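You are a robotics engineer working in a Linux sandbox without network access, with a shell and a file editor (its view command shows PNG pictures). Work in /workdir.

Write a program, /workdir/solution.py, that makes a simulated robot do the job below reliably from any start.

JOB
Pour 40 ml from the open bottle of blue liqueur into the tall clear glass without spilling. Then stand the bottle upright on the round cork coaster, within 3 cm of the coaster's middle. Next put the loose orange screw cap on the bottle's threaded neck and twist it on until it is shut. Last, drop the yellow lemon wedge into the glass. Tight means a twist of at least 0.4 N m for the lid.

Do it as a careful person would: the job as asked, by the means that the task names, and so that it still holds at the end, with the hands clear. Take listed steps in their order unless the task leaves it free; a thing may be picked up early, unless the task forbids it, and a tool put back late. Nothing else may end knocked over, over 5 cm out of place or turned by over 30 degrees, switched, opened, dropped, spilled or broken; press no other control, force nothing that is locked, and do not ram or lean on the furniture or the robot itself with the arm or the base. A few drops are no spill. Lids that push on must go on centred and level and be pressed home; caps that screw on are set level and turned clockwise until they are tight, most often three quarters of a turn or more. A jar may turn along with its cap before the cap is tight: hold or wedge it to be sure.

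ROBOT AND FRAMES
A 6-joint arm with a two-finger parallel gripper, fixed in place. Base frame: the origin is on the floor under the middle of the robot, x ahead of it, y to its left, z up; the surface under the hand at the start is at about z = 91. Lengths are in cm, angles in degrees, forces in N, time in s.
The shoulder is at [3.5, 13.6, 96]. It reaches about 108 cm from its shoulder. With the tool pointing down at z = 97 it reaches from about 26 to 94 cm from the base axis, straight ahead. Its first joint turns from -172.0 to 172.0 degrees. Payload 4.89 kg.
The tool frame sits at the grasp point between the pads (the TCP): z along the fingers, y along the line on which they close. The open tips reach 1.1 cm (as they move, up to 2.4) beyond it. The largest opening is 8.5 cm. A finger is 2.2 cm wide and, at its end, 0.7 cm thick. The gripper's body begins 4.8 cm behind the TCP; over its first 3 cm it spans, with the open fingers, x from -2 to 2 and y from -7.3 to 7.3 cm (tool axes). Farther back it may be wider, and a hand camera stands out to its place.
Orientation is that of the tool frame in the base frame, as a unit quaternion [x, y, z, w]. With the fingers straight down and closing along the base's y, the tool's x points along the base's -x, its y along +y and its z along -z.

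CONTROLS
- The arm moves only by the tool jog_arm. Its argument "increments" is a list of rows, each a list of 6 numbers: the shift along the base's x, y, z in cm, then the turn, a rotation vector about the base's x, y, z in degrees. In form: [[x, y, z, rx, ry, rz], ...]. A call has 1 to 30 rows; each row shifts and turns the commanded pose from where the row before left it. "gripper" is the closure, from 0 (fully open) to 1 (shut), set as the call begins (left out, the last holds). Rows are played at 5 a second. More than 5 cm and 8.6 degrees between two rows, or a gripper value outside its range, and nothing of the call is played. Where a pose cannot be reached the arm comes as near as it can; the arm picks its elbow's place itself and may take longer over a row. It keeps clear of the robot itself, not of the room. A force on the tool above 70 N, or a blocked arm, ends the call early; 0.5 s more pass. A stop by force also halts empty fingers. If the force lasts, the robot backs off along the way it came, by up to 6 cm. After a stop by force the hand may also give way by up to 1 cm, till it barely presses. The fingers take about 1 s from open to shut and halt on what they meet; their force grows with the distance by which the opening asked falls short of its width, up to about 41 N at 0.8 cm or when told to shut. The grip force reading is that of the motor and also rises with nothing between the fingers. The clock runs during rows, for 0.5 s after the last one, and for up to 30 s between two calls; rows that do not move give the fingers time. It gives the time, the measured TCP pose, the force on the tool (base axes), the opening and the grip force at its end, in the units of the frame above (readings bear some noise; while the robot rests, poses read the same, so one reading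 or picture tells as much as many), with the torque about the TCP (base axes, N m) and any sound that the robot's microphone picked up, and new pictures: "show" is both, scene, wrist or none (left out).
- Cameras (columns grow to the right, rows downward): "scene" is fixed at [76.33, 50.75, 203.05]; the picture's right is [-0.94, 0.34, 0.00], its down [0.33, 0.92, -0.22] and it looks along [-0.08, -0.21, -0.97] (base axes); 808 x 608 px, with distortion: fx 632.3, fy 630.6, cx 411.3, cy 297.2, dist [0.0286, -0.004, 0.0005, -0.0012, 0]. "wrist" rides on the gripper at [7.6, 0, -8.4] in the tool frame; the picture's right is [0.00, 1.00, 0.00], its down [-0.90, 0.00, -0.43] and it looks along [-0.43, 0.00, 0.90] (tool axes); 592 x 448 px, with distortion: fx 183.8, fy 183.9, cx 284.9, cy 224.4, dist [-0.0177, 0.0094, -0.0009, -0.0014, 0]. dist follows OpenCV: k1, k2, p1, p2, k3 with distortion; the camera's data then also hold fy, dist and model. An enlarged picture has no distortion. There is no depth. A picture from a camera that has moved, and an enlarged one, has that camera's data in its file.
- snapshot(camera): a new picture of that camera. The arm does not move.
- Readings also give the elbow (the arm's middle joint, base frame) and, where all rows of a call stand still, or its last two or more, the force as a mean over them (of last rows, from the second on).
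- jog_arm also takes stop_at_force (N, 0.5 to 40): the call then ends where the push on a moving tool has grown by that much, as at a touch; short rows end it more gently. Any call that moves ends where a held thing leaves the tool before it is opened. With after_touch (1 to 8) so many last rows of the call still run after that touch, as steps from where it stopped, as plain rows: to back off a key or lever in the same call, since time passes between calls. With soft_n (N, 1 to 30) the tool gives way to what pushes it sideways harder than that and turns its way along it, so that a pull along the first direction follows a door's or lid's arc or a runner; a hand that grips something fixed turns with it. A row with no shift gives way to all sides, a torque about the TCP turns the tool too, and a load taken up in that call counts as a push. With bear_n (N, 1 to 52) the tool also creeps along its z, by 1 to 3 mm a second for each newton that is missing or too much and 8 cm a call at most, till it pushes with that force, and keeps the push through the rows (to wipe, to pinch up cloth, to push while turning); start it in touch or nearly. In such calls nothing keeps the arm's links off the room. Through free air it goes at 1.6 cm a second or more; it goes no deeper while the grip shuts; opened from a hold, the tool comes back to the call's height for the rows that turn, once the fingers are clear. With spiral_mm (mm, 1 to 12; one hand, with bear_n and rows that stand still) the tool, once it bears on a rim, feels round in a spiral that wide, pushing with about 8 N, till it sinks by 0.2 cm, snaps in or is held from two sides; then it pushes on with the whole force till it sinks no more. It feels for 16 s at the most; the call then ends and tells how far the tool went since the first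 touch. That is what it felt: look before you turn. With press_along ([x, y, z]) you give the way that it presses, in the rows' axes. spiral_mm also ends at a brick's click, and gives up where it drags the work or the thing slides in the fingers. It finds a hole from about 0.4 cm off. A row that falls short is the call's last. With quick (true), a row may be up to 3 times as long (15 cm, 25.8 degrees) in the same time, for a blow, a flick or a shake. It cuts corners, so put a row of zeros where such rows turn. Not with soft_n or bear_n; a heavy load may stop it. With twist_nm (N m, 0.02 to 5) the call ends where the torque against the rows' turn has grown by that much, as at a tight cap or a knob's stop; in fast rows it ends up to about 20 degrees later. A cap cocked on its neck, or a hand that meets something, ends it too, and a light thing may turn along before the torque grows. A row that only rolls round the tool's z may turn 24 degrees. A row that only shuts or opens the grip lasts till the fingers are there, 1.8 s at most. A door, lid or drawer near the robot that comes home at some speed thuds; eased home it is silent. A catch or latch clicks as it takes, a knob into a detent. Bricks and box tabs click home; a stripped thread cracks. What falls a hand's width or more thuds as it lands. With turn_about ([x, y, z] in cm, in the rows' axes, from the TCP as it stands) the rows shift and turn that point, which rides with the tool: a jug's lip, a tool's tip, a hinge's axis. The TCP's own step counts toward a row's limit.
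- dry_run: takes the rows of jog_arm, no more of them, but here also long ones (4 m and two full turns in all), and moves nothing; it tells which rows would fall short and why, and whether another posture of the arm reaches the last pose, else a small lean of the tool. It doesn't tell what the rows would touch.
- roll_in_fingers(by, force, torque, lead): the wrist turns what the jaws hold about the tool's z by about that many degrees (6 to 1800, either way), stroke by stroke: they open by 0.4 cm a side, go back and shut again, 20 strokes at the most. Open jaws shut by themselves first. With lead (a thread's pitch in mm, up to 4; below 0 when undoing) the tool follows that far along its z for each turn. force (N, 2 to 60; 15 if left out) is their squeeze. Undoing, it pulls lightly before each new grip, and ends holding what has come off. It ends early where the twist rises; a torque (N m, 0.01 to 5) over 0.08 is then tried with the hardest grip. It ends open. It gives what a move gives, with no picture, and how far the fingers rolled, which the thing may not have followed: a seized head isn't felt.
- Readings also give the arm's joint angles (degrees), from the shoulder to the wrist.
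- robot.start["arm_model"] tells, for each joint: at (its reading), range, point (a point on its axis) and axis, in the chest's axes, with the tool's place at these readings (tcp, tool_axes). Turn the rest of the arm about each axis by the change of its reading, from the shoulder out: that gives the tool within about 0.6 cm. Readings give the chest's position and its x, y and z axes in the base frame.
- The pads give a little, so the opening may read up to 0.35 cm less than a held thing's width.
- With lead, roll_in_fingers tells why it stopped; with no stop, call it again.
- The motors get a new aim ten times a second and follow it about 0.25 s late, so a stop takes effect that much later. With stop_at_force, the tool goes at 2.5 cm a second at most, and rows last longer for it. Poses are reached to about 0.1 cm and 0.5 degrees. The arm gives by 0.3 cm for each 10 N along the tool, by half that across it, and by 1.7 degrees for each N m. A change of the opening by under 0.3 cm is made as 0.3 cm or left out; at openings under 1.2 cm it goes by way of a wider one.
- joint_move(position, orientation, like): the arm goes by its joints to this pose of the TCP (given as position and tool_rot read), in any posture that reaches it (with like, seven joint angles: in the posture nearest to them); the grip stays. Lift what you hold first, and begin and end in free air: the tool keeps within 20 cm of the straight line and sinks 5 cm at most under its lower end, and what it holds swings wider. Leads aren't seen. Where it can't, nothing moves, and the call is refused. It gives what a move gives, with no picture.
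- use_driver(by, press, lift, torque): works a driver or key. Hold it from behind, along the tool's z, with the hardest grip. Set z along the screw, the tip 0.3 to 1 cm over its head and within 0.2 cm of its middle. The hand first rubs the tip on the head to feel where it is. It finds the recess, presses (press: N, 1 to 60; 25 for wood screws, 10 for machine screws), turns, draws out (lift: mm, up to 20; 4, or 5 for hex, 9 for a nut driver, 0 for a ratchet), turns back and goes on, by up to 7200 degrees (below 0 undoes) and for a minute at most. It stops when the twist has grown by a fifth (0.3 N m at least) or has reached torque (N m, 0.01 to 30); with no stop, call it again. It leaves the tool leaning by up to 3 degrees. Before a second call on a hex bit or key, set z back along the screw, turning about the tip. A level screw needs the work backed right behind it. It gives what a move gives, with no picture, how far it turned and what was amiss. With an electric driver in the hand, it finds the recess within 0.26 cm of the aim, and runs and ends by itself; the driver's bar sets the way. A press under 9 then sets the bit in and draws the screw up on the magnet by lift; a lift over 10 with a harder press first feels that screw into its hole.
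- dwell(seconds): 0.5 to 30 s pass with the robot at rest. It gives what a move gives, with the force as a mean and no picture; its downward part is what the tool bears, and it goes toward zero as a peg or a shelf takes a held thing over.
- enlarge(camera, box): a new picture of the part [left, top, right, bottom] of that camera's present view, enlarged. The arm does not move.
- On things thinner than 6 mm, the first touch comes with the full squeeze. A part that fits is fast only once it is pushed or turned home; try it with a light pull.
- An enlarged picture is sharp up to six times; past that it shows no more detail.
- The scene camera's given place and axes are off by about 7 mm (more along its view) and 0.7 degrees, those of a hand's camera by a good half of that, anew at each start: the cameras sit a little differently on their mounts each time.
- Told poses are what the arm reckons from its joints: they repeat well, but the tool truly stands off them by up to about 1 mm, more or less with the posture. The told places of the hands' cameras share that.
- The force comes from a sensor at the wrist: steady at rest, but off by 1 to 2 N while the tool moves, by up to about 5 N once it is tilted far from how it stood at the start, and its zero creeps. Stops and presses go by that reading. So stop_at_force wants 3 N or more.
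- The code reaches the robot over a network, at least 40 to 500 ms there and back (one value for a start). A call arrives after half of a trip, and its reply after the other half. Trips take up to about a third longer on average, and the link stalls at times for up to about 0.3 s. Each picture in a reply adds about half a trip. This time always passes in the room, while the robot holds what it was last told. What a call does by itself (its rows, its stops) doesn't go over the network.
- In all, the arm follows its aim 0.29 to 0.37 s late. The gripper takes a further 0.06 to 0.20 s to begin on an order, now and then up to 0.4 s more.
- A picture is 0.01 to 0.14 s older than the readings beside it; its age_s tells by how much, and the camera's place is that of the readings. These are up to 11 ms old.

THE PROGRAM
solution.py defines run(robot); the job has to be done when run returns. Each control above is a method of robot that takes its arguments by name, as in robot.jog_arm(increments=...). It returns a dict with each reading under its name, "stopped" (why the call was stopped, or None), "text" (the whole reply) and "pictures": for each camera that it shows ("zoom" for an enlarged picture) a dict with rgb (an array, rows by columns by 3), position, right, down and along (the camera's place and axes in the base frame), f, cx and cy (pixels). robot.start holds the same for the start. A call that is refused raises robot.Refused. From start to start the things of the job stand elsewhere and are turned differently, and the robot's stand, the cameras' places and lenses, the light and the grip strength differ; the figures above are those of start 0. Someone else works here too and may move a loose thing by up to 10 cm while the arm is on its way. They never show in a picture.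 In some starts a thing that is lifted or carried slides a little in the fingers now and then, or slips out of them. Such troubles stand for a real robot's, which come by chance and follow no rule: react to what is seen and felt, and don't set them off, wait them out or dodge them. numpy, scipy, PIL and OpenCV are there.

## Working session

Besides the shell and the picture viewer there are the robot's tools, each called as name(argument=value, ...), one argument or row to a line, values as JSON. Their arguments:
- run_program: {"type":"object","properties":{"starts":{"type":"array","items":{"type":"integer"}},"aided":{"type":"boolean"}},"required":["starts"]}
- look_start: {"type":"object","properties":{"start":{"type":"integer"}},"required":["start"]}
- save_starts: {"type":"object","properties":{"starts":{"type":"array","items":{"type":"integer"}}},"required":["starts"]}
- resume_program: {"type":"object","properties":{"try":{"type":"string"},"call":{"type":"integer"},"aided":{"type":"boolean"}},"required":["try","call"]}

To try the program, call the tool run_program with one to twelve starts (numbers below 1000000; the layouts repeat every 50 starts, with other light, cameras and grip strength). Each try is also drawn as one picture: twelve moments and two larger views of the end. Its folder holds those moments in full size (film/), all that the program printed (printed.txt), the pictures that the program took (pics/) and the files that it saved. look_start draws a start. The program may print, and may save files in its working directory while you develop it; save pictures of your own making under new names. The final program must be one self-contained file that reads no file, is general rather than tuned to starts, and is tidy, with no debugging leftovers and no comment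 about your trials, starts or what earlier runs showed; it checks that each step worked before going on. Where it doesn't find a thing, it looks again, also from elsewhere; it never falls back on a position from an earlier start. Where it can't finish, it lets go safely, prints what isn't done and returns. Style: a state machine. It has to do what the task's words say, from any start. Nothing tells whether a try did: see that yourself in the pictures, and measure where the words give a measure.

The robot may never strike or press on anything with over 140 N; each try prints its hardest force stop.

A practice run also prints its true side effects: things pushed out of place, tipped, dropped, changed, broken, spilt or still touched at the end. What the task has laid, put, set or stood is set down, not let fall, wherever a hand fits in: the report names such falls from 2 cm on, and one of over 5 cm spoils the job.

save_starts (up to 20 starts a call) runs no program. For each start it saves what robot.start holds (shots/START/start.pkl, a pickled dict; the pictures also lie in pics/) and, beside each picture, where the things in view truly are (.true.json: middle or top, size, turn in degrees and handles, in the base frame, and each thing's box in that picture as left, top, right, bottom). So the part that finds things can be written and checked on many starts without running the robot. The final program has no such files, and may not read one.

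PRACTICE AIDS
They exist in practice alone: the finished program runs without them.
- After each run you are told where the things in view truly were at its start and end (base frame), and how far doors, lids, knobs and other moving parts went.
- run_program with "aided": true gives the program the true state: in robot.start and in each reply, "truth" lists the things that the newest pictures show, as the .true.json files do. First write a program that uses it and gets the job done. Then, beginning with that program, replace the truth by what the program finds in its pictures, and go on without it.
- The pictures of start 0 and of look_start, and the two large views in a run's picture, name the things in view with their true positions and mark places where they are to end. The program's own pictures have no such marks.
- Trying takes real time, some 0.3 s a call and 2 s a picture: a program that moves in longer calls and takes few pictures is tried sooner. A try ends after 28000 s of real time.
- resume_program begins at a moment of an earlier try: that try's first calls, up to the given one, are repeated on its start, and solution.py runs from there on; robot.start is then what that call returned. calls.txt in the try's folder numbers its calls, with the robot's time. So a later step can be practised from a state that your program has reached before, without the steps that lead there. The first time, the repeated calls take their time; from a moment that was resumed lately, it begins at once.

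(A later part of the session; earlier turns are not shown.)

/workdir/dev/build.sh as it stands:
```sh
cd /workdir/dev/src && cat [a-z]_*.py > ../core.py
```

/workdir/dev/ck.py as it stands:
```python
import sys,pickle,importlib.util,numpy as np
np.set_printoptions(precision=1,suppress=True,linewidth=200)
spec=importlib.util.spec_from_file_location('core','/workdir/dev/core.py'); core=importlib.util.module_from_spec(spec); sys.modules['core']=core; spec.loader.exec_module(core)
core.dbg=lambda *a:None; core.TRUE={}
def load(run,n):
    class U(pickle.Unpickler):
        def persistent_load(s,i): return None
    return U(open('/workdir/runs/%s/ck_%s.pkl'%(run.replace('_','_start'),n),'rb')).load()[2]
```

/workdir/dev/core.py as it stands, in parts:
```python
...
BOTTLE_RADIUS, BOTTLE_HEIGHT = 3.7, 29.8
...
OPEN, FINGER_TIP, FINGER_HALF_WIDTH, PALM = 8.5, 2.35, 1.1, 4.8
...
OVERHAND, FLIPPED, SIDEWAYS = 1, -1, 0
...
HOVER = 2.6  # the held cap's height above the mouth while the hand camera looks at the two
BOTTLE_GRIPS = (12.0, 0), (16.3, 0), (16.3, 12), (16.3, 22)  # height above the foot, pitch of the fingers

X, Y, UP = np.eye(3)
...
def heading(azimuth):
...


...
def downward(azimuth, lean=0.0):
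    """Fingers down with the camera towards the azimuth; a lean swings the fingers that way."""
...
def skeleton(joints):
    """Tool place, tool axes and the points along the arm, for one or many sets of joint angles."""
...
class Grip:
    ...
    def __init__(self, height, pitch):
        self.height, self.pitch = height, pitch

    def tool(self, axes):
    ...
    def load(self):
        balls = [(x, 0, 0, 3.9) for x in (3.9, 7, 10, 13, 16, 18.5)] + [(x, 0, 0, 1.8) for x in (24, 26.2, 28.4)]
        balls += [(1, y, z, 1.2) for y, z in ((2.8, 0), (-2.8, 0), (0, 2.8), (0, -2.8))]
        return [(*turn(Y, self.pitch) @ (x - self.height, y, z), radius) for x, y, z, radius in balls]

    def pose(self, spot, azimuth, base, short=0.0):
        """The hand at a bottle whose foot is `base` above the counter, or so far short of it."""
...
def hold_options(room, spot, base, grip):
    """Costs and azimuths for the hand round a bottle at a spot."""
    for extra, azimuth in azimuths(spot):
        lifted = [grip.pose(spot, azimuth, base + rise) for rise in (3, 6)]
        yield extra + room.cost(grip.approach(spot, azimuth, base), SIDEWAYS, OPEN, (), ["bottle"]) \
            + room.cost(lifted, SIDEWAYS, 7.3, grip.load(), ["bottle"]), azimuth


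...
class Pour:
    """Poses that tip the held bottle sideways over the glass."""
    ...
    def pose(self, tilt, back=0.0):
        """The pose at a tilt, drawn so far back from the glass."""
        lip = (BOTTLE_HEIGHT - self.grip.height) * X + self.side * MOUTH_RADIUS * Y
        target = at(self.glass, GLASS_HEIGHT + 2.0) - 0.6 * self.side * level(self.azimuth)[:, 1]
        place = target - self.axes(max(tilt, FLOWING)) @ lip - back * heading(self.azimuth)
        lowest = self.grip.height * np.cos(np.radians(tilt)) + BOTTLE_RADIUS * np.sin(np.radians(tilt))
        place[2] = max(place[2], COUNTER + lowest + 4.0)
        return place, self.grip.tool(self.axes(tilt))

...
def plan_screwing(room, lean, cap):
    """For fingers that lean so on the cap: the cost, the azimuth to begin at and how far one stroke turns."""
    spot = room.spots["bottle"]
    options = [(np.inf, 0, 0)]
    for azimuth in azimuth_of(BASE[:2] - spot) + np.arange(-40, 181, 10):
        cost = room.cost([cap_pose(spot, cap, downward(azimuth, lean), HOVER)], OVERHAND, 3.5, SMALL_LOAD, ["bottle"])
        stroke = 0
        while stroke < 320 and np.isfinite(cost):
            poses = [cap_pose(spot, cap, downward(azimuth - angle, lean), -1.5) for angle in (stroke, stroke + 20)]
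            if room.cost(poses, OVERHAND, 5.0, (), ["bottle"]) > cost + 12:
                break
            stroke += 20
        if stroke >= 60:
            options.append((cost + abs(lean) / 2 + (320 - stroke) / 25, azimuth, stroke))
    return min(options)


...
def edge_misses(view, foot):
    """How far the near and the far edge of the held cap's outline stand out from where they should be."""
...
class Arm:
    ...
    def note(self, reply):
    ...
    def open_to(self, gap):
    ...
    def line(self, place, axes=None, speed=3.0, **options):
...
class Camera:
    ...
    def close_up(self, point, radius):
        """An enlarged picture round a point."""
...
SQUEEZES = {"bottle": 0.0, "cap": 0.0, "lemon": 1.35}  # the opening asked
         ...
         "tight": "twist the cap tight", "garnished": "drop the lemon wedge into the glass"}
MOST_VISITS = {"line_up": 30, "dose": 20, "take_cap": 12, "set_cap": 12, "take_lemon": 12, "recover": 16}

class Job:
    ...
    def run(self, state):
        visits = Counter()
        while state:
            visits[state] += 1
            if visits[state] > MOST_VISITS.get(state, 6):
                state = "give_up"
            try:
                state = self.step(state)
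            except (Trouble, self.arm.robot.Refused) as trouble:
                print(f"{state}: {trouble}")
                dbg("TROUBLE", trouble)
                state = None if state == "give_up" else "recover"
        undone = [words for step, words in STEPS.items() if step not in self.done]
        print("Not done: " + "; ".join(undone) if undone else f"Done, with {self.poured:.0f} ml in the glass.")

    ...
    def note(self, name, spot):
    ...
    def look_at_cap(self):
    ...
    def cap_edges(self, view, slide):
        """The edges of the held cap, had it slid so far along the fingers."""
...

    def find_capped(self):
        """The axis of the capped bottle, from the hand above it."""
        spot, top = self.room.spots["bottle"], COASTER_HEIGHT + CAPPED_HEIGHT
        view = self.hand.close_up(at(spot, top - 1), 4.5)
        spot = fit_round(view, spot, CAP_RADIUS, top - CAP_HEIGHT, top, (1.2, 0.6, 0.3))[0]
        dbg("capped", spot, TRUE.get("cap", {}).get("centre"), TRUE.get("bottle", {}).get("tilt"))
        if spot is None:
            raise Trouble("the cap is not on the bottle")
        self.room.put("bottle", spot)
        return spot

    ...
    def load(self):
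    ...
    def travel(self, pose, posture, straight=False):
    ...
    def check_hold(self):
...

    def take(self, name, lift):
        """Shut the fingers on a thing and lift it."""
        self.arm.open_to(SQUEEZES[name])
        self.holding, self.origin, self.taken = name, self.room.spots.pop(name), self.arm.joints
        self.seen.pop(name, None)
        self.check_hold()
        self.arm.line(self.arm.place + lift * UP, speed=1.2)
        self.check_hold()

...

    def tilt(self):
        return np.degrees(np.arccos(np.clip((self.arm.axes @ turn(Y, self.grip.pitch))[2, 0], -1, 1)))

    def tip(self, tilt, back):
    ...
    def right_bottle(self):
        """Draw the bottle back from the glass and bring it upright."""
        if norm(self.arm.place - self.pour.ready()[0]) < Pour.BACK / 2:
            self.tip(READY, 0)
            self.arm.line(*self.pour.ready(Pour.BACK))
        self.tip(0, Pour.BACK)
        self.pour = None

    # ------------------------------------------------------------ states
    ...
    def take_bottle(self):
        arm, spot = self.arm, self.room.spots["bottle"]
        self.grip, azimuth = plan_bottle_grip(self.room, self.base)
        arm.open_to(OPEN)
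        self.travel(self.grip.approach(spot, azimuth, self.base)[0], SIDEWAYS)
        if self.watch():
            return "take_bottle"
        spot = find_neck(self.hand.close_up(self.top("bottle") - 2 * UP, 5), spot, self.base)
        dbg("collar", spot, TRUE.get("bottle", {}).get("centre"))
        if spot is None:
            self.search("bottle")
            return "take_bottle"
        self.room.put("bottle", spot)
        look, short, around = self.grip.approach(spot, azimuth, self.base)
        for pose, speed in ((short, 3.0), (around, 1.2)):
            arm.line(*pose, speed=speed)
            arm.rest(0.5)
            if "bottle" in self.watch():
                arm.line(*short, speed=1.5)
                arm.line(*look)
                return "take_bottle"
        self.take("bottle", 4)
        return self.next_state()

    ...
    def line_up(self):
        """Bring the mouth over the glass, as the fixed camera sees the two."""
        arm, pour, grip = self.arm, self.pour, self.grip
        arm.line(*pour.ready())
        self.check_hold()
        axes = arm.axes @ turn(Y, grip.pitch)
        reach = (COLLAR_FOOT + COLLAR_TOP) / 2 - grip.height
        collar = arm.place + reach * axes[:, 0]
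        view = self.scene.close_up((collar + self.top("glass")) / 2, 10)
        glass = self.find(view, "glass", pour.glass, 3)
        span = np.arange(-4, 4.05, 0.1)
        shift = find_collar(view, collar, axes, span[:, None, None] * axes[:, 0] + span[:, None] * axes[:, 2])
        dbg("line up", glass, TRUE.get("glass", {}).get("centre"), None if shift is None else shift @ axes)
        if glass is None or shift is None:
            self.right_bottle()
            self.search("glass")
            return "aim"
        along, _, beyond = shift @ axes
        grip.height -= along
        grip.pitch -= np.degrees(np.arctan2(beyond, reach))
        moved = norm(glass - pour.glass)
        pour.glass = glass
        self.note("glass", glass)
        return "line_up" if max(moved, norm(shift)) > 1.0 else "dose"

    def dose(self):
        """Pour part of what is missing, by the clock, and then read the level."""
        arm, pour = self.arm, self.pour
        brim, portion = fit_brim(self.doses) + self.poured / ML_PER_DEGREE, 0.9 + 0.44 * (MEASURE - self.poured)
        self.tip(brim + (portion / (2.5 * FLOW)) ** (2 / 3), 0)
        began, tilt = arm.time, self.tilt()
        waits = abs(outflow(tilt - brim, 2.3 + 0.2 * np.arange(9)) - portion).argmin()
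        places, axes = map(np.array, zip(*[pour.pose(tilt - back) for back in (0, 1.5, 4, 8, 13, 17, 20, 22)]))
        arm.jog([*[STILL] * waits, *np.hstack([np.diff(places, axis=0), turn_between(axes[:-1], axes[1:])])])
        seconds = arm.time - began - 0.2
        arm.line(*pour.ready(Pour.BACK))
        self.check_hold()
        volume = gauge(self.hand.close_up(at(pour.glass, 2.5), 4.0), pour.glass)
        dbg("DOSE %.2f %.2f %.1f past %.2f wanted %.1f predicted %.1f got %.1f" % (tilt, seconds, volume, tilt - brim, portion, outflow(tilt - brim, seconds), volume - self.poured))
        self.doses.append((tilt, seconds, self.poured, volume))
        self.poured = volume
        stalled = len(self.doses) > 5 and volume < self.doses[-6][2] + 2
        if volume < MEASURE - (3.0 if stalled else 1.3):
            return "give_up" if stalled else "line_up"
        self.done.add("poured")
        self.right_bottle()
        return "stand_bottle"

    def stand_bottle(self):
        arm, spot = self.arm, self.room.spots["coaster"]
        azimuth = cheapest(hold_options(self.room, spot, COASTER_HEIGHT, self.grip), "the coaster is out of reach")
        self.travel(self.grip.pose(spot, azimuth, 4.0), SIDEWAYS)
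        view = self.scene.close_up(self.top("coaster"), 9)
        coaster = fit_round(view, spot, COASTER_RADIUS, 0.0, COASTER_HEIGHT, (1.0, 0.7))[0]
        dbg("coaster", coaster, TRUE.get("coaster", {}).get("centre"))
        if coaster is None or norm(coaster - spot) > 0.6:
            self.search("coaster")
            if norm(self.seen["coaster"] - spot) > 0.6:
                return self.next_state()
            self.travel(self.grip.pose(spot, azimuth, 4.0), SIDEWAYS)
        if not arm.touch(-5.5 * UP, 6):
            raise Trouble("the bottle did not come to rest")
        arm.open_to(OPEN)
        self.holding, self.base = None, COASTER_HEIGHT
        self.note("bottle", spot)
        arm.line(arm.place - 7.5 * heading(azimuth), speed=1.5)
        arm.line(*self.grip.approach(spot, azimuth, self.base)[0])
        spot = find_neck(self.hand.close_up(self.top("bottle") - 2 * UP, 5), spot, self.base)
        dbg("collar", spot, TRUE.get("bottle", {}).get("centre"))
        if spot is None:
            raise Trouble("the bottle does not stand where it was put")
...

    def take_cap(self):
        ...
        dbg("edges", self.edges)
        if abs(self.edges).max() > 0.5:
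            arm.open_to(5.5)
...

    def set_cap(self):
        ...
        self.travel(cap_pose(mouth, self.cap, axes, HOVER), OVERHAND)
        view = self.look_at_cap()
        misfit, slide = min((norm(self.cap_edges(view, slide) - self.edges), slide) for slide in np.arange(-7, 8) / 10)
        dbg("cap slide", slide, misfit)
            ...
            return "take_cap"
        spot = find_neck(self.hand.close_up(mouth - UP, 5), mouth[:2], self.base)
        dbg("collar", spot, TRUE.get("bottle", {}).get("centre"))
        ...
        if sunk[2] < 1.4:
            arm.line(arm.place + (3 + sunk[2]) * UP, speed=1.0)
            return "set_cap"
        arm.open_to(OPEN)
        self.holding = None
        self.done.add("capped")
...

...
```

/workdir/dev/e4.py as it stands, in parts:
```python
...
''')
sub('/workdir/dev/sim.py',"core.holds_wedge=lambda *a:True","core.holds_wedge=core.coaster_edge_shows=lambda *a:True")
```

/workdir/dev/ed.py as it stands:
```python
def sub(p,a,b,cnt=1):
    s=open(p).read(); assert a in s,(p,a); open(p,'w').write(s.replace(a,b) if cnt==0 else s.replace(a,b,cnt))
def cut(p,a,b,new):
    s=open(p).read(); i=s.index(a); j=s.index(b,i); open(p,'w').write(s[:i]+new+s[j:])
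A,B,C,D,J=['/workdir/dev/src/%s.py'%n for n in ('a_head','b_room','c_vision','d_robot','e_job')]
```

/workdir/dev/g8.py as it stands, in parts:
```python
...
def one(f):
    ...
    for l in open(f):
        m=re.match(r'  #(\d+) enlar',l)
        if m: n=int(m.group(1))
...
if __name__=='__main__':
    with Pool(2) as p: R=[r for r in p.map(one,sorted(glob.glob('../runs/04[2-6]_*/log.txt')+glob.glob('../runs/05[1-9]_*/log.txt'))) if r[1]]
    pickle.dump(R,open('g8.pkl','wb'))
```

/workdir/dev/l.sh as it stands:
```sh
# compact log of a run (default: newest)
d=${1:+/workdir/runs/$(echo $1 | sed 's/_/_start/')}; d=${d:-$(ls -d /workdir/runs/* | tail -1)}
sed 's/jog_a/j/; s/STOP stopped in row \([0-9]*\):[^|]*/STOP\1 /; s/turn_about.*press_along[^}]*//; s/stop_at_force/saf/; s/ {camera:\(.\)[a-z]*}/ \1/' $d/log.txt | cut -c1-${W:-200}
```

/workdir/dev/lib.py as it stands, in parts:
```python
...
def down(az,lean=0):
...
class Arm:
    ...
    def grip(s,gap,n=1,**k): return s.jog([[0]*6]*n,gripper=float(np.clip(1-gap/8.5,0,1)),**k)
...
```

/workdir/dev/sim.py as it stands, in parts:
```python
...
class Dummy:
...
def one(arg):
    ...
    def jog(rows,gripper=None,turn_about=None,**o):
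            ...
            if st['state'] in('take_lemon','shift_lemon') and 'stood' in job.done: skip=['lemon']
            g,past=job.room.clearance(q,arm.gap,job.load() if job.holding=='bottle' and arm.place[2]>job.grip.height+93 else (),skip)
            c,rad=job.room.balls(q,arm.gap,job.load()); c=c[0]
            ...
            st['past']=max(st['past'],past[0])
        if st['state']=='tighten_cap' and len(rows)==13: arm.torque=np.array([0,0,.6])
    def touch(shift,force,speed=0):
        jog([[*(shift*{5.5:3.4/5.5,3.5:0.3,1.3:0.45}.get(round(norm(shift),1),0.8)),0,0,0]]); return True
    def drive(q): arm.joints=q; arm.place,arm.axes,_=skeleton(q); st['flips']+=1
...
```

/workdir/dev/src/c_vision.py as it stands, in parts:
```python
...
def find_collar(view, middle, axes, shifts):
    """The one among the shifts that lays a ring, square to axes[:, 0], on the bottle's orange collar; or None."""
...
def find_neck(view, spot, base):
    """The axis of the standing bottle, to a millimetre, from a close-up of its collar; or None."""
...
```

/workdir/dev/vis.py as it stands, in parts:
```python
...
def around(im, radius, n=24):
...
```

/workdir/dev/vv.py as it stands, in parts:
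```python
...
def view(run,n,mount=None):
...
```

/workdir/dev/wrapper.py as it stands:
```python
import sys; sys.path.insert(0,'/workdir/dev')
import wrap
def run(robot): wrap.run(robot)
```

View /workdir/dev/m.jpg

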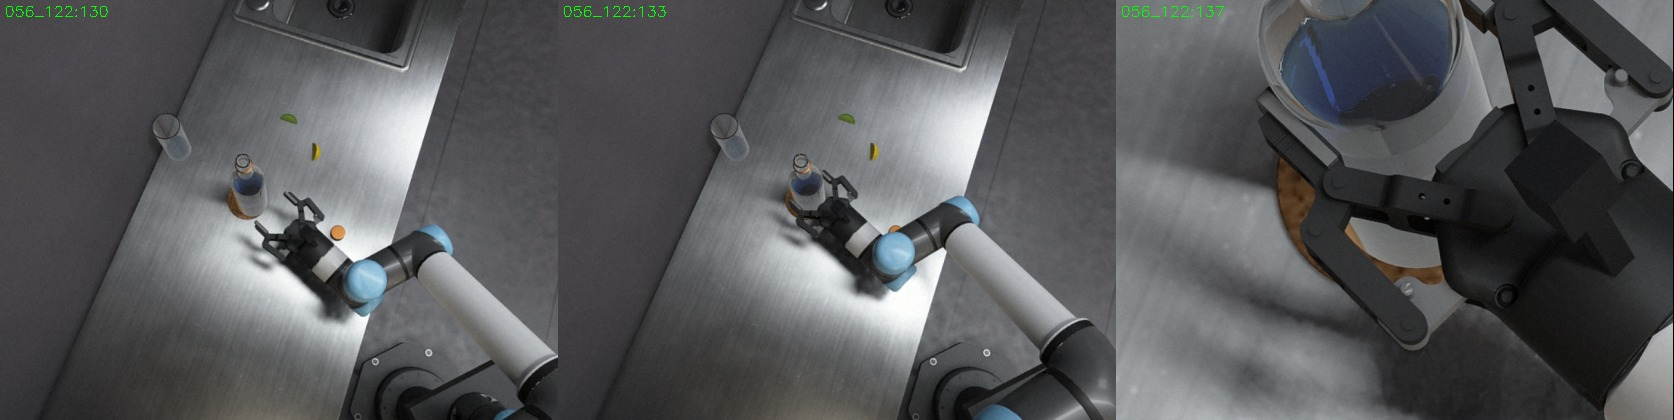

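```bash
cd /workdir/dev; cat > c1.py <<'E'
import glob,re
from ck import *
import core
from vv import view
for f in sorted(glob.glob('../runs/04[4-6]_*/log.txt')+glob.glob('../runs/05[1-9]_*/log.txt')):
    run=f.split('/')[2]; L=open(f).read().split('\n'); out=[]
    for i,l in enumerate(L):
        if l.startswith('STATE set_cap'): ck=int(l.split()[-1])
        m=re.match(r'  #(\d+) enlar',l)
        if m: n=int(m.group(1))
        if '> cap slide' in l and len(out)<2:
            try: job=load(run.replace('_start','_'),ck)
            except Exception as e: continue
            if not hasattr(job,'edges'): continue
            v=view(run,n); p,ax=v.d['tool']; e=core.edge_misses(v,p+ax@job.cap)
            tr=(v.T['cap']-p)@ax-(job.cap+1.2*core.downward(0,job.lean)[2])
            if abs(e-job.edges).max()>0.07 or abs(tr).max()>0.25: out.append('L%d e0%s d%s true%s t%d'%(job.lean,np.round(job.edges,2).tolist(),np.round(e-job.edges,2).tolist(),np.round(tr,2).tolist(),v.d['truth']['cap']['tilt']))
            else: out.append('.')
    if out: print(run[:3]+run[9:],*out,end='\n' if out!=['.'] else '; ')
E
python c1.py; grep -B3 -A3 "twists" ../runs/042_start128/log.txt | grep -o "|bottle.*" | tail -3; grep "> collar\|> coaster" ../runs/042_start128/log.txt
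```

```text
046100 L-10 e0[-0.11, 0.05] d[-0.07, 0.1] true[-0.06, -0.02, -0.04] t0
046102 L0 e0[-0.1, 0.05] d[-0.07, 0.09] true[-0.01, 0.02, -0.07] t0
046111 L0 e0[-0.08, -0.02] d[-0.04, 0.33] true[-0.01, -0.01, -0.36] t0
046114 L-10 e0[0.23, 0.02] d[-0.57, 0.38] true[-0.15, -0.06, -0.21] t1 L-10 e0[-0.15, 0.07] d[-0.13, 0.23] true[-0.11, 0.01, -0.23] t1
046115 L-10 e0[-0.07, 0.04] d[-0.34, 0.55] true[0.1, -0.05, -0.66] t5
046122 .; 051112 L10 e0[-0.25, -0.5] d[0.18, -0.07] true[0.64, 0.03, 0.07] t0 L10 e0[-0.25, -0.5] d[0.64, 0.1] true[0.6, -0.03, -0.11] t1
051113 .; 051116 .; 051119 .; 051121 L0 e0[-0.09, 0.03] d[0.13, -0.12] true[0.01, -0.02, 0.01] t1
051123 .; 051124 L0 e0[-0.08, -0.01] d[0.09, -0.07] true[0.08, -0.05, 0.01] t0
054120 .; 054122 .; 054125 L0 e0[-0.08, -0.01] d[-0.31, 0.6] true[0.06, -0.04, -0.68] t0 L0 e0[-0.12, 0.04] d[-0.03, 0.19] true[0.06, 0.01, -0.22] t0
054126 L-10 e0[-0.11, 0.04] d[-0.13, 0.14] true[-0.08, 0.0, 0.05] t0
054127 .; 054130 L0 e0[-0.14, 0.04] d[0.09, -0.11] true[0.02, 0.03, 0.08] t0
054132 L0 e0[-0.14, 0.07] d[0.09, -0.07] true[0.05, -0.02, -0.09] t0
055104 .; 055108 L0 e0[-0.09, 0.02] d[-0.08, 0.01] true[-0.09, -0.01, 0.05] t1
055109 .; 055117 .; 055118 .; 055129 L0 e0[0.03, 0.06] d[-0.13, -0.04] true[-0.01, 0.12, -0.03] t0
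055130 L0 e0[-0.13, 0.05] d[0.1, -0.11] true[0.05, -0.01, -0.02] t0
055148 .; 055149 L-10 e0[-0.07, -0.0] d[0.06, -0.12] true[0.07, 0.02, 0.04] t1
056133 L0 e0[-0.1, 0.09] d[-0.06, 0.09] true[-0.01, -0.07, -0.06] t1
056134 L0 e0[-0.15, 0.06] d[-0.11, 0.15] true[-0.11, -0.08, -0.0] t0
056135 L0 e0[-0.11, 0.04] d[0.08, -0.1] true[0.01, -0.0, 0.04] t1
056136 .; 056137 .; 056138 L0 e0[-0.09, 0.0] d[0.14, -0.12] true[0.03, -0.0, 0.05] t0
056139 L0 e0[-0.15, 0.07] d[-0.41, 0.51] true[-0.08, -0.03, -0.41] t0
056140 .; 056141 L0 e0[-0.1, 0.04] d[-0.04, 0.02] true[-0.0, 0.03, -0.31] t180 L0 e0[-0.1, 0.04] d[-0.05, 0.01] true[0.04, -0.02, -0.36] t180
056142 L20 e0[-0.34, -0.07] d[0.62, -0.03] true[0.05, 0.01, 0.0] t0 L20 e0[-0.41, -0.02] d[0.68, -0.03] true[0.04, 0.03, 0.05] t0
056143 L0 e0[-0.15, 0.07] d[-0.06, 0.26] true[-0.02, 0.01, -0.32] t0
|bottle 72.9,39.3,106.6 y-10 t6 |cap 71.9,40.3,120.6 y-80 t6
|bottle 72.6,39.1,106.6 y-28 t6 |cap 71.8,40.4,120.6 y-98 t6
|bottle 73.3,37.9,106.5 y-28 t1 |cap 73.2,38.0,120.6 y-98 t1
   > collar [46.64 52.22] [46.6, 52.3, 105.9]
   > coaster [74.55 41.87] [74.5, 41.9, 91.3]
   > collar [72.56 40.88] [72.6, 41.0, 106.5]
   > collar [72.51 40.95] [72.6, 41.0, 106.5]
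```

```bash
cd /workdir/dev; cat > d5.py <<'E'
import glob,numpy as np,sys
R=[]
for f in sorted(glob.glob('../runs/05[5-9]_*/log.txt')+glob.glob('../runs/0[6-9]*/log.txt')):
    for l in open(f):
        if '> DOSE' in l:
            w=l.split(); t,s,v,past,want,pred,got=[float(w[i]) for i in(2,3,4,6,8,10,12)]
            if v-got>15: R.append((int(f[17:20]),v-got,past-(want/9.5)**(2/3),s,want,pred,got))
R=np.array(R); np.set_printoptions(precision=2,suppress=True,linewidth=200)
print(len(R),'tilt err mean/sd',R[:,2].mean(),R[:,2].std(),'seconds',np.percentile(R[:,3],[0,50,90,100]))
print('pred-want',(R[:,5]-R[:,4]).mean(),(R[:,5]-R[:,4]).std(),'got-pred',(R[:,6]-R[:,5]).mean(),(R[:,6]-R[:,5]).std())
print(R[R[:,6]-R[:,4]>2.5])
E
python d5.py; W=150 sh l.sh 056_133 | grep -B8 "DOSE" | tail -9
```

```text
88 tilt err mean/sd -0.05452010095919198 0.16084303332479302 seconds [1.8  3.15 3.7  3.9 ]
pred-want -0.6954545454545454 1.0232422945658717 got-pred -0.022727272727272707 2.017070742479125
[[104.    33.5    0.16   2.2    3.7    4.3    6.4 ]
 [149.    34.7   -0.01   2.7    3.2    2.9    5.9 ]
 [133.    26.7   -0.01   2.5    6.8    5.9   13.5 ]
 [134.    38.2    0.33   1.9    1.7    3.5    4.7 ]
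 [143.    35.5    0.26   2.3    2.9    4.7    7.4 ]]
  #46 enlar s 
   > line up [57.06 14.97] [56.8, 15.1, 98.5] [ 0.    0.   -0.01]
STATE dose call 46
  #47 j7 t83.4 p[39.16,15.53,107.52] F[-1.6,1.4,-11.5] T[0.08,-0.17,-0.23] g7.08  |bottle 41.3,15.6,107.7 y-113 t83
  #48 j10 t86.1 p[39.16,15.5,107.51] F[-2.2,1.2,-11.3] T[0.05,-0.24,-0.29] g7.08  |bottle 41.1,15.6,108.5 y-151 t62
  #49 j9 t88.6 p[38.68,-0.43,107.45] F[-2.4,1.5,-11.2] T[0.03,-0.24,-0.34] g7.08  |bottle 40.6,-0.4,108.5 y-151 t62
  #50 enlar w 
   > gauge 2.82 floor 0.078 near 0.200 far 0.197
   > DOSE 83.51 2.50 40.2 past 0.79 wanted 6.8 predicted 5.9 got 13.5
```

```bash
cd /workdir/dev; cat > e5.py <<'E'
from ed import *
sub(A,'''BOTTLE_GRIPS =''','''BOTTLE_WEIGHT, SHOULDER = 6.0, 18.0  # the least that the bottle weighs, and the highest safe grip on it
BOTTLE_GRIPS =''')
sub(B,'''        self.height, self.pitch = height, pitch
''','''        self.height, self.pitch, self.upright_pitch = height, pitch, pitch
        self.slack = 0.0  # how much lower than that the bottle may have slid
''')
sub(B,'''        balls = [(x, 0, 0, 3.9) for x in (3.9, 7, 10, 13, 16, 18.5)] + [(x, 0, 0, 1.8) for x in (24, 26.2, 28.4)]
        balls += [(1, y, z, 1.2) for y, z in ((2.8, 0), (-2.8, 0), (0, 2.8), (0, -2.8))]
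''','''        balls = [(x, 0, 0, 3.9) for x in np.linspace(3.9 - self.slack, 18.5, 7)]
        balls += [(x, 0, 0, 1.8) for x in (24, 26.2, 28.4)]
        balls += [(1 - self.slack, y, z, 1.2) for y, z in ((2.8, 0), (-2.8, 0), (0, 2.8), (0, -2.8))]
''')
sub(B,'for rise in (3, 6)]','for rise in (3, 8)]')
sub(B,'''        lowest = self.grip.height * np.cos(np.radians(tilt)) + BOTTLE_RADIUS * np.sin(np.radians(tilt))
''','''        lowest = heading(tilt)[:2] @ (self.grip.height + self.grip.slack, BOTTLE_RADIUS)
''')
sub(B,'cost + abs(lean) / 2 + (320','cost + max(lean / 1.5, -lean / 2) + (320')
cut(J,'    def take(self, name, lift):','    def tilt(self)','''    def take(self, name, lift, speed=1.2):
        """Shut the fingers on a thing and lift it."""
        self.arm.open_to(SQUEEZES[name])
        self.holding, self.origin, self.taken = name, self.room.spots.pop(name), self.arm.joints
        self.seen.pop(name, None)
        self.check_hold()
        self.arm.line(self.arm.place + lift * UP, speed=speed)
        self.check_hold()

    def put_back(self):
        """Carry the held thing back to where it was taken, and set it down."""
        place, axes, _ = skeleton(self.taken)
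        rise = 11 if self.holding == "bottle" else 4
        self.travel((place + rise * UP, axes), np.sign(self.taken[4]))
        self.set_down(rise + 1)

    def set_down(self, depth):
        """Lower the held thing onto its spot, and draw the hand back."""
        arm = self.arm
        arm.touch(-depth * UP, 6)
        arm.open_to(min(arm.gap + 2.5, OPEN))
        self.note(self.holding, self.origin)
        self.holding = None
        arm.line(arm.place - 7.5 * arm.axes[:, 2], speed=1.5)

''')
sub(J,'''        self.tip(0, Pour.BACK)
        self.pour = None
''','''        self.grip.pitch = self.grip.upright_pitch
        self.tip(0, Pour.BACK)
        self.pour = None
''')
sub(J,'''        self.take("bottle", 4)
''','''        empty, self.grip.slack = arm.force[2], 4.0
        self.take("bottle", 4, speed=0.6)
        if empty - arm.force[2] > BOTTLE_WEIGHT:
            arm.line(arm.place + 4 * UP, speed=0.8)
        dbg("weight", empty - arm.force[2])
        if empty - arm.force[2] <= BOTTLE_WEIGHT:
            self.set_down(arm.place[2] - around[0][2] + 1)
''')
sub(J,'''        span = np.arange(-4, 4.05, 0.1)
        shift = find_collar(view, collar, axes, span[:, None, None] * axes[:, 0] + span[:, None] * axes[:, 2])
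''','''        shifts = np.arange(-6, 3, 0.1)[:, None, None] * axes[:, 0] + np.arange(-3.5, 3.5, 0.1)[:, None] * axes[:, 2]
        shift = find_collar(view, collar, axes, shifts)
''')
sub(J,'''        grip.height -= along
''','''        grip.height, grip.slack = grip.height - along, 1.0
''')
sub(J,'''        self.note("glass", glass)
        return "line_up" if''','''        self.note("glass", glass)
        if grip.height > SHOULDER:
            self.right_bottle()
            self.put_back()
            return "take_bottle"
        return "line_up" if''')
sub(J,'(3.0 if stalled else 1.3)','(3.0 if stalled else 1.7)')
sub(J,'''        self.travel(self.grip.pose(spot, azimuth, 4.0), SIDEWAYS)
        view''','''        rise = 3.5 + self.grip.slack
        self.travel(self.grip.pose(spot, azimuth, rise), SIDEWAYS)
        view''')
sub(J,'''            self.travel(self.grip.pose(spot, azimuth, 4.0), SIDEWAYS)
        if not arm.touch(-5.5 * UP, 6):''','''            self.travel(self.grip.pose(spot, azimuth, rise), SIDEWAYS)
        if not arm.touch(-(rise + 1.5) * UP, 6):''')
sub(J,'if abs(self.edges).max() > 0.5:','if (abs(self.edges) > (0.6, 0.25)).any():')
cut(J,'        view = self.look_at_cap()\n','        spot = find_neck(self.hand.close_up(mouth','''        if not self.follow_cap():
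            self.put_back()
            return "take_cap"
''')
sub(J,'''    def find_capped(self):''','''    def follow_cap(self):
        """Follow a slide of the held cap along the fingers; tells whether it still sits well."""
        view = self.look_at_cap()
        dbg("cap change", self.cap_edges(view, 0.0) - self.edges)
        if abs(self.cap_edges(view, 0.0) - self.edges)[1] < 0.13:
            return True
        misfit, slide = min((norm(self.cap_edges(view, slide) - self.edges), slide) for slide in np.arange(-7, 8) / 10)
        dbg("cap slide", slide, misfit)
        self.cap[2] += slide
        return misfit < 0.17 and 2.2 < self.cap[2] < 3.6

    def find_capped(self):''')
sub(J,'''            arm.line(arm.place + (3 + sunk[2]) * UP, speed=1.0)
            return "set_cap"
''','''            arm.line(arm.place + (3 + sunk[2]) * UP, speed=1.0)
            self.put_back()
            return "take_cap"
''')
sub(J,'MOST_VISITS = {"line_up": 30, "dose": 20, "take_cap": 12, "set_cap": 12, "take_lemon": 12, "recover": 16}','MOST_VISITS = {"line_up": 40, "dose": 24, "recover": 16}  # and 10 for any other state')
sub(J,'MOST_VISITS.get(state, 6)','MOST_VISITS.get(state, 10)')
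S='/workdir/dev/sim.py'
sub(S,"{5.5:3.4/5.5,3.5:0.3,1.3:0.45}","{6.0:3.9/6,9.0:6.9/9,3.5:0.3,1.3:0.45}")
sub(S,"        if st['state']=='tighten_cap' and len","        arm.force=np.array([0,0,-10.5 if job.holding=='bottle' else 60 if st['state']=='tighten_cap' else 0])\n        if st['state']=='tighten_cap' and len")
sub(S,"arm.place[2]>job.grip.height+93","arm.place[2]>job.grip.height+job.grip.slack+93")
E
python e5.py; sh build.sh; OMP_NUM_THREADS=1 python sim.py "range(50)" "[0,1]" | cut -c1-150
```

```text
20/0 ok grip(16.3, 12) gap 0.1 take_bottle:glass past 0 cpu 2 
20/1 ok grip(16.3, 12) gap 0.1 take_bottle:glass past 0 cpu 1 moved lemon [93.2 -7.6]
33/0 ok grip(12.0, 0) gap 0.3 take_bottle:glass past 5 cpu 2 
100 of 100
```

```bash
cd /workdir/dev; cat > ../solution.py <<'E'
import sys; sys.path.insert(0,'/workdir/dev')
import wrap
def run(robot): wrap.run(robot,resume=('056_start122',123),stop='take_cap')
E
```

```text
(no output)
```

resume_program(
  try="056_start122",
  call=123,
  aided=true,
)

```text
start 122: the program ran to its end; ended at 306 s after 34 calls; force stops 0; side effects: spare blue is still touched; picture: runs/057_start122/film.png
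truly, at the start (base frame, cm): blue curacao bottle middle [43.3, 32.7, 105.9], turned 64.0 degrees; tall glass middle [97.6, 37.7, 98.5], turned 128.0 degrees; coaster middle [81.9, 28.9, 91.3], turned -173.0 degrees; lemon wedge middle [96.9, 23.4, 91.9], turned 151.0 degrees
truly, at the end (base frame, cm): blue curacao bottle middle [77.2, 26.8, 106.5], turned 96.0 degrees; tall glass middle [97.6, 37.7, 98.5], turned 128.0 degrees; coaster middle [78.0, 27.5, 91.3], turned -176.0 degrees; lemon wedge middle [82.2, 6.4, 91.9], turned 152.0 degrees; lime wedge middle [93.6, 8.5, 91.9], turned -135.0 degrees
truly, parts that move: top bar sink unit drawer slides from 0 (shut) to 475 (open) mm: 0 at the start, 0 to 0 on the way, 0 at the end; second bar sink unit drawer slides from 0 (shut) to 475 (open) mm: 0 at the start, 0 to 0 on the way, 0 at the end
stand_bottle: the coaster is out of reach
stand_bottle: the coaster is out of reach
stand_bottle: the coaster is out of reach
stand_bottle: the coaster is out of reach
stand_bottle: the coaster is out of reach
stand_bottle: the coaster is out of reach
stand_bottle: the coaster is out of reach
stand_bottle: the coaster is out of reach
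stand_bottle: the coaster is out of reach
stand_bottle: the coaster is out of reach
give_up: the arm was held up
Not done: stand the bottle on the coaster; put the cap on; twist the cap tight; drop the lemon wedge into the glass
```

```bash
cd /workdir/dev; cp wrapper.py ../solution.py; W=170 sh l.sh | grep -v "snaps\|enlar\|dwell" | tail -32
```

```text
STATE recover call 136
STATE stand_bottle call 138
   > TROUBLE the coaster is out of reach
STATE recover call 138
STATE stand_bottle call 140
   > TROUBLE the coaster is out of reach
STATE recover call 140
STATE stand_bottle call 142
   > TROUBLE the coaster is out of reach
STATE recover call 142
STATE stand_bottle call 144
   > TROUBLE the coaster is out of reach
STATE recover call 144
STATE stand_bottle call 146
   > TROUBLE the coaster is out of reach
STATE recover call 146
STATE stand_bottle call 148
   > TROUBLE the coaster is out of reach
STATE recover call 148
STATE stand_bottle call 150
   > TROUBLE the coaster is out of reach
STATE recover call 150
STATE stand_bottle call 152
   > TROUBLE the coaster is out of reach
STATE recover call 152
STATE stand_bottle call 154
   > TROUBLE the coaster is out of reach
STATE recover call 154
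STATE give_up call 156
  #157 j4 t306.3 p[76.71,26.54,114.62] F[-0.7,-1.2,-0.8] T[0.03,-0.16,0.13] g3.67 STOP4 |bottle 77.2,26.8,106.5 y96 t1
   > SLID bottle [-8.12 -0.11  0.53] tilt 1 call 157
   > TROUBLE the arm was held up
```

```bash
cd /workdir/dev; W=170 sh l.sh 057_122 | grep -v "snaps\|enlar\|dwell" | head -18; python - <<'E'
from ck import *
job=load('057_122',136); print(job.grip.height,job.grip.pitch,job.grip.slack,job.arm.place,job.arm.gap)
E
```

```text
STATE take_bottle call 123
  #124 j3 {gripper:0.0} t268.6 p[71.1,24.66,120.58] F[0.22,-1.48,-0.77] T[0.05,-0.09,0.04] g8.52 
  #125 j4 t270.5 p[69.78,23.89,120.61] F[0.6,-1.6,-0.2] T[0.02,-0.02,0.12] g8.52 
   > collar [76.88 26.55] [76.8, 26.6, 106.5]
  #128 j9 t273.9 p[69.93,23.91,103.55] F[0.3,-1.6,0.5] T[-0.02,0.07,0.12] g8.52 
   > missed coaster
  #131 j10 t278.5 p[76.88,26.56,103.61] F[0.6,-1.8,-0.4] T[0.02,-0.04,0.18] g8.52 
  #134 j3 {gripper:1.0} t282.6 p[76.85,26.56,103.62] F[-0.03,-1.74,-0.21] T[-0.02,-0.06,0.14] g7.08 
  #135 j10 t285.5 p[76.88,26.56,107.53] F[0.7,-1.9,-10.9] T[0.03,-0.06,0.18] g7.08  |bottle 76.9,26.6,110.4 y96 t0
   > HELD bottle [ 2.87 -0.03  0.02] tilt 0 call 135
  #136 j9 t288.2 p[76.91,26.6,111.53] F[0.5,-1.5,-10.8] T[0.03,-0.04,0.11] g7.15  |bottle 77.0,26.7,109.4 y94 t0
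   > SLID bottle [-2.13 -0.05  0.13] tilt 0 call 136
   > weight 10.42
STATE stand_bottle call 136
   > TROUBLE the coaster is out of reach
STATE recover call 136
STATE stand_bottle call 138
   > TROUBLE the coaster is out of reach
12.0 0 4.0 [ 76.9  26.6 111.5] 7.15
```

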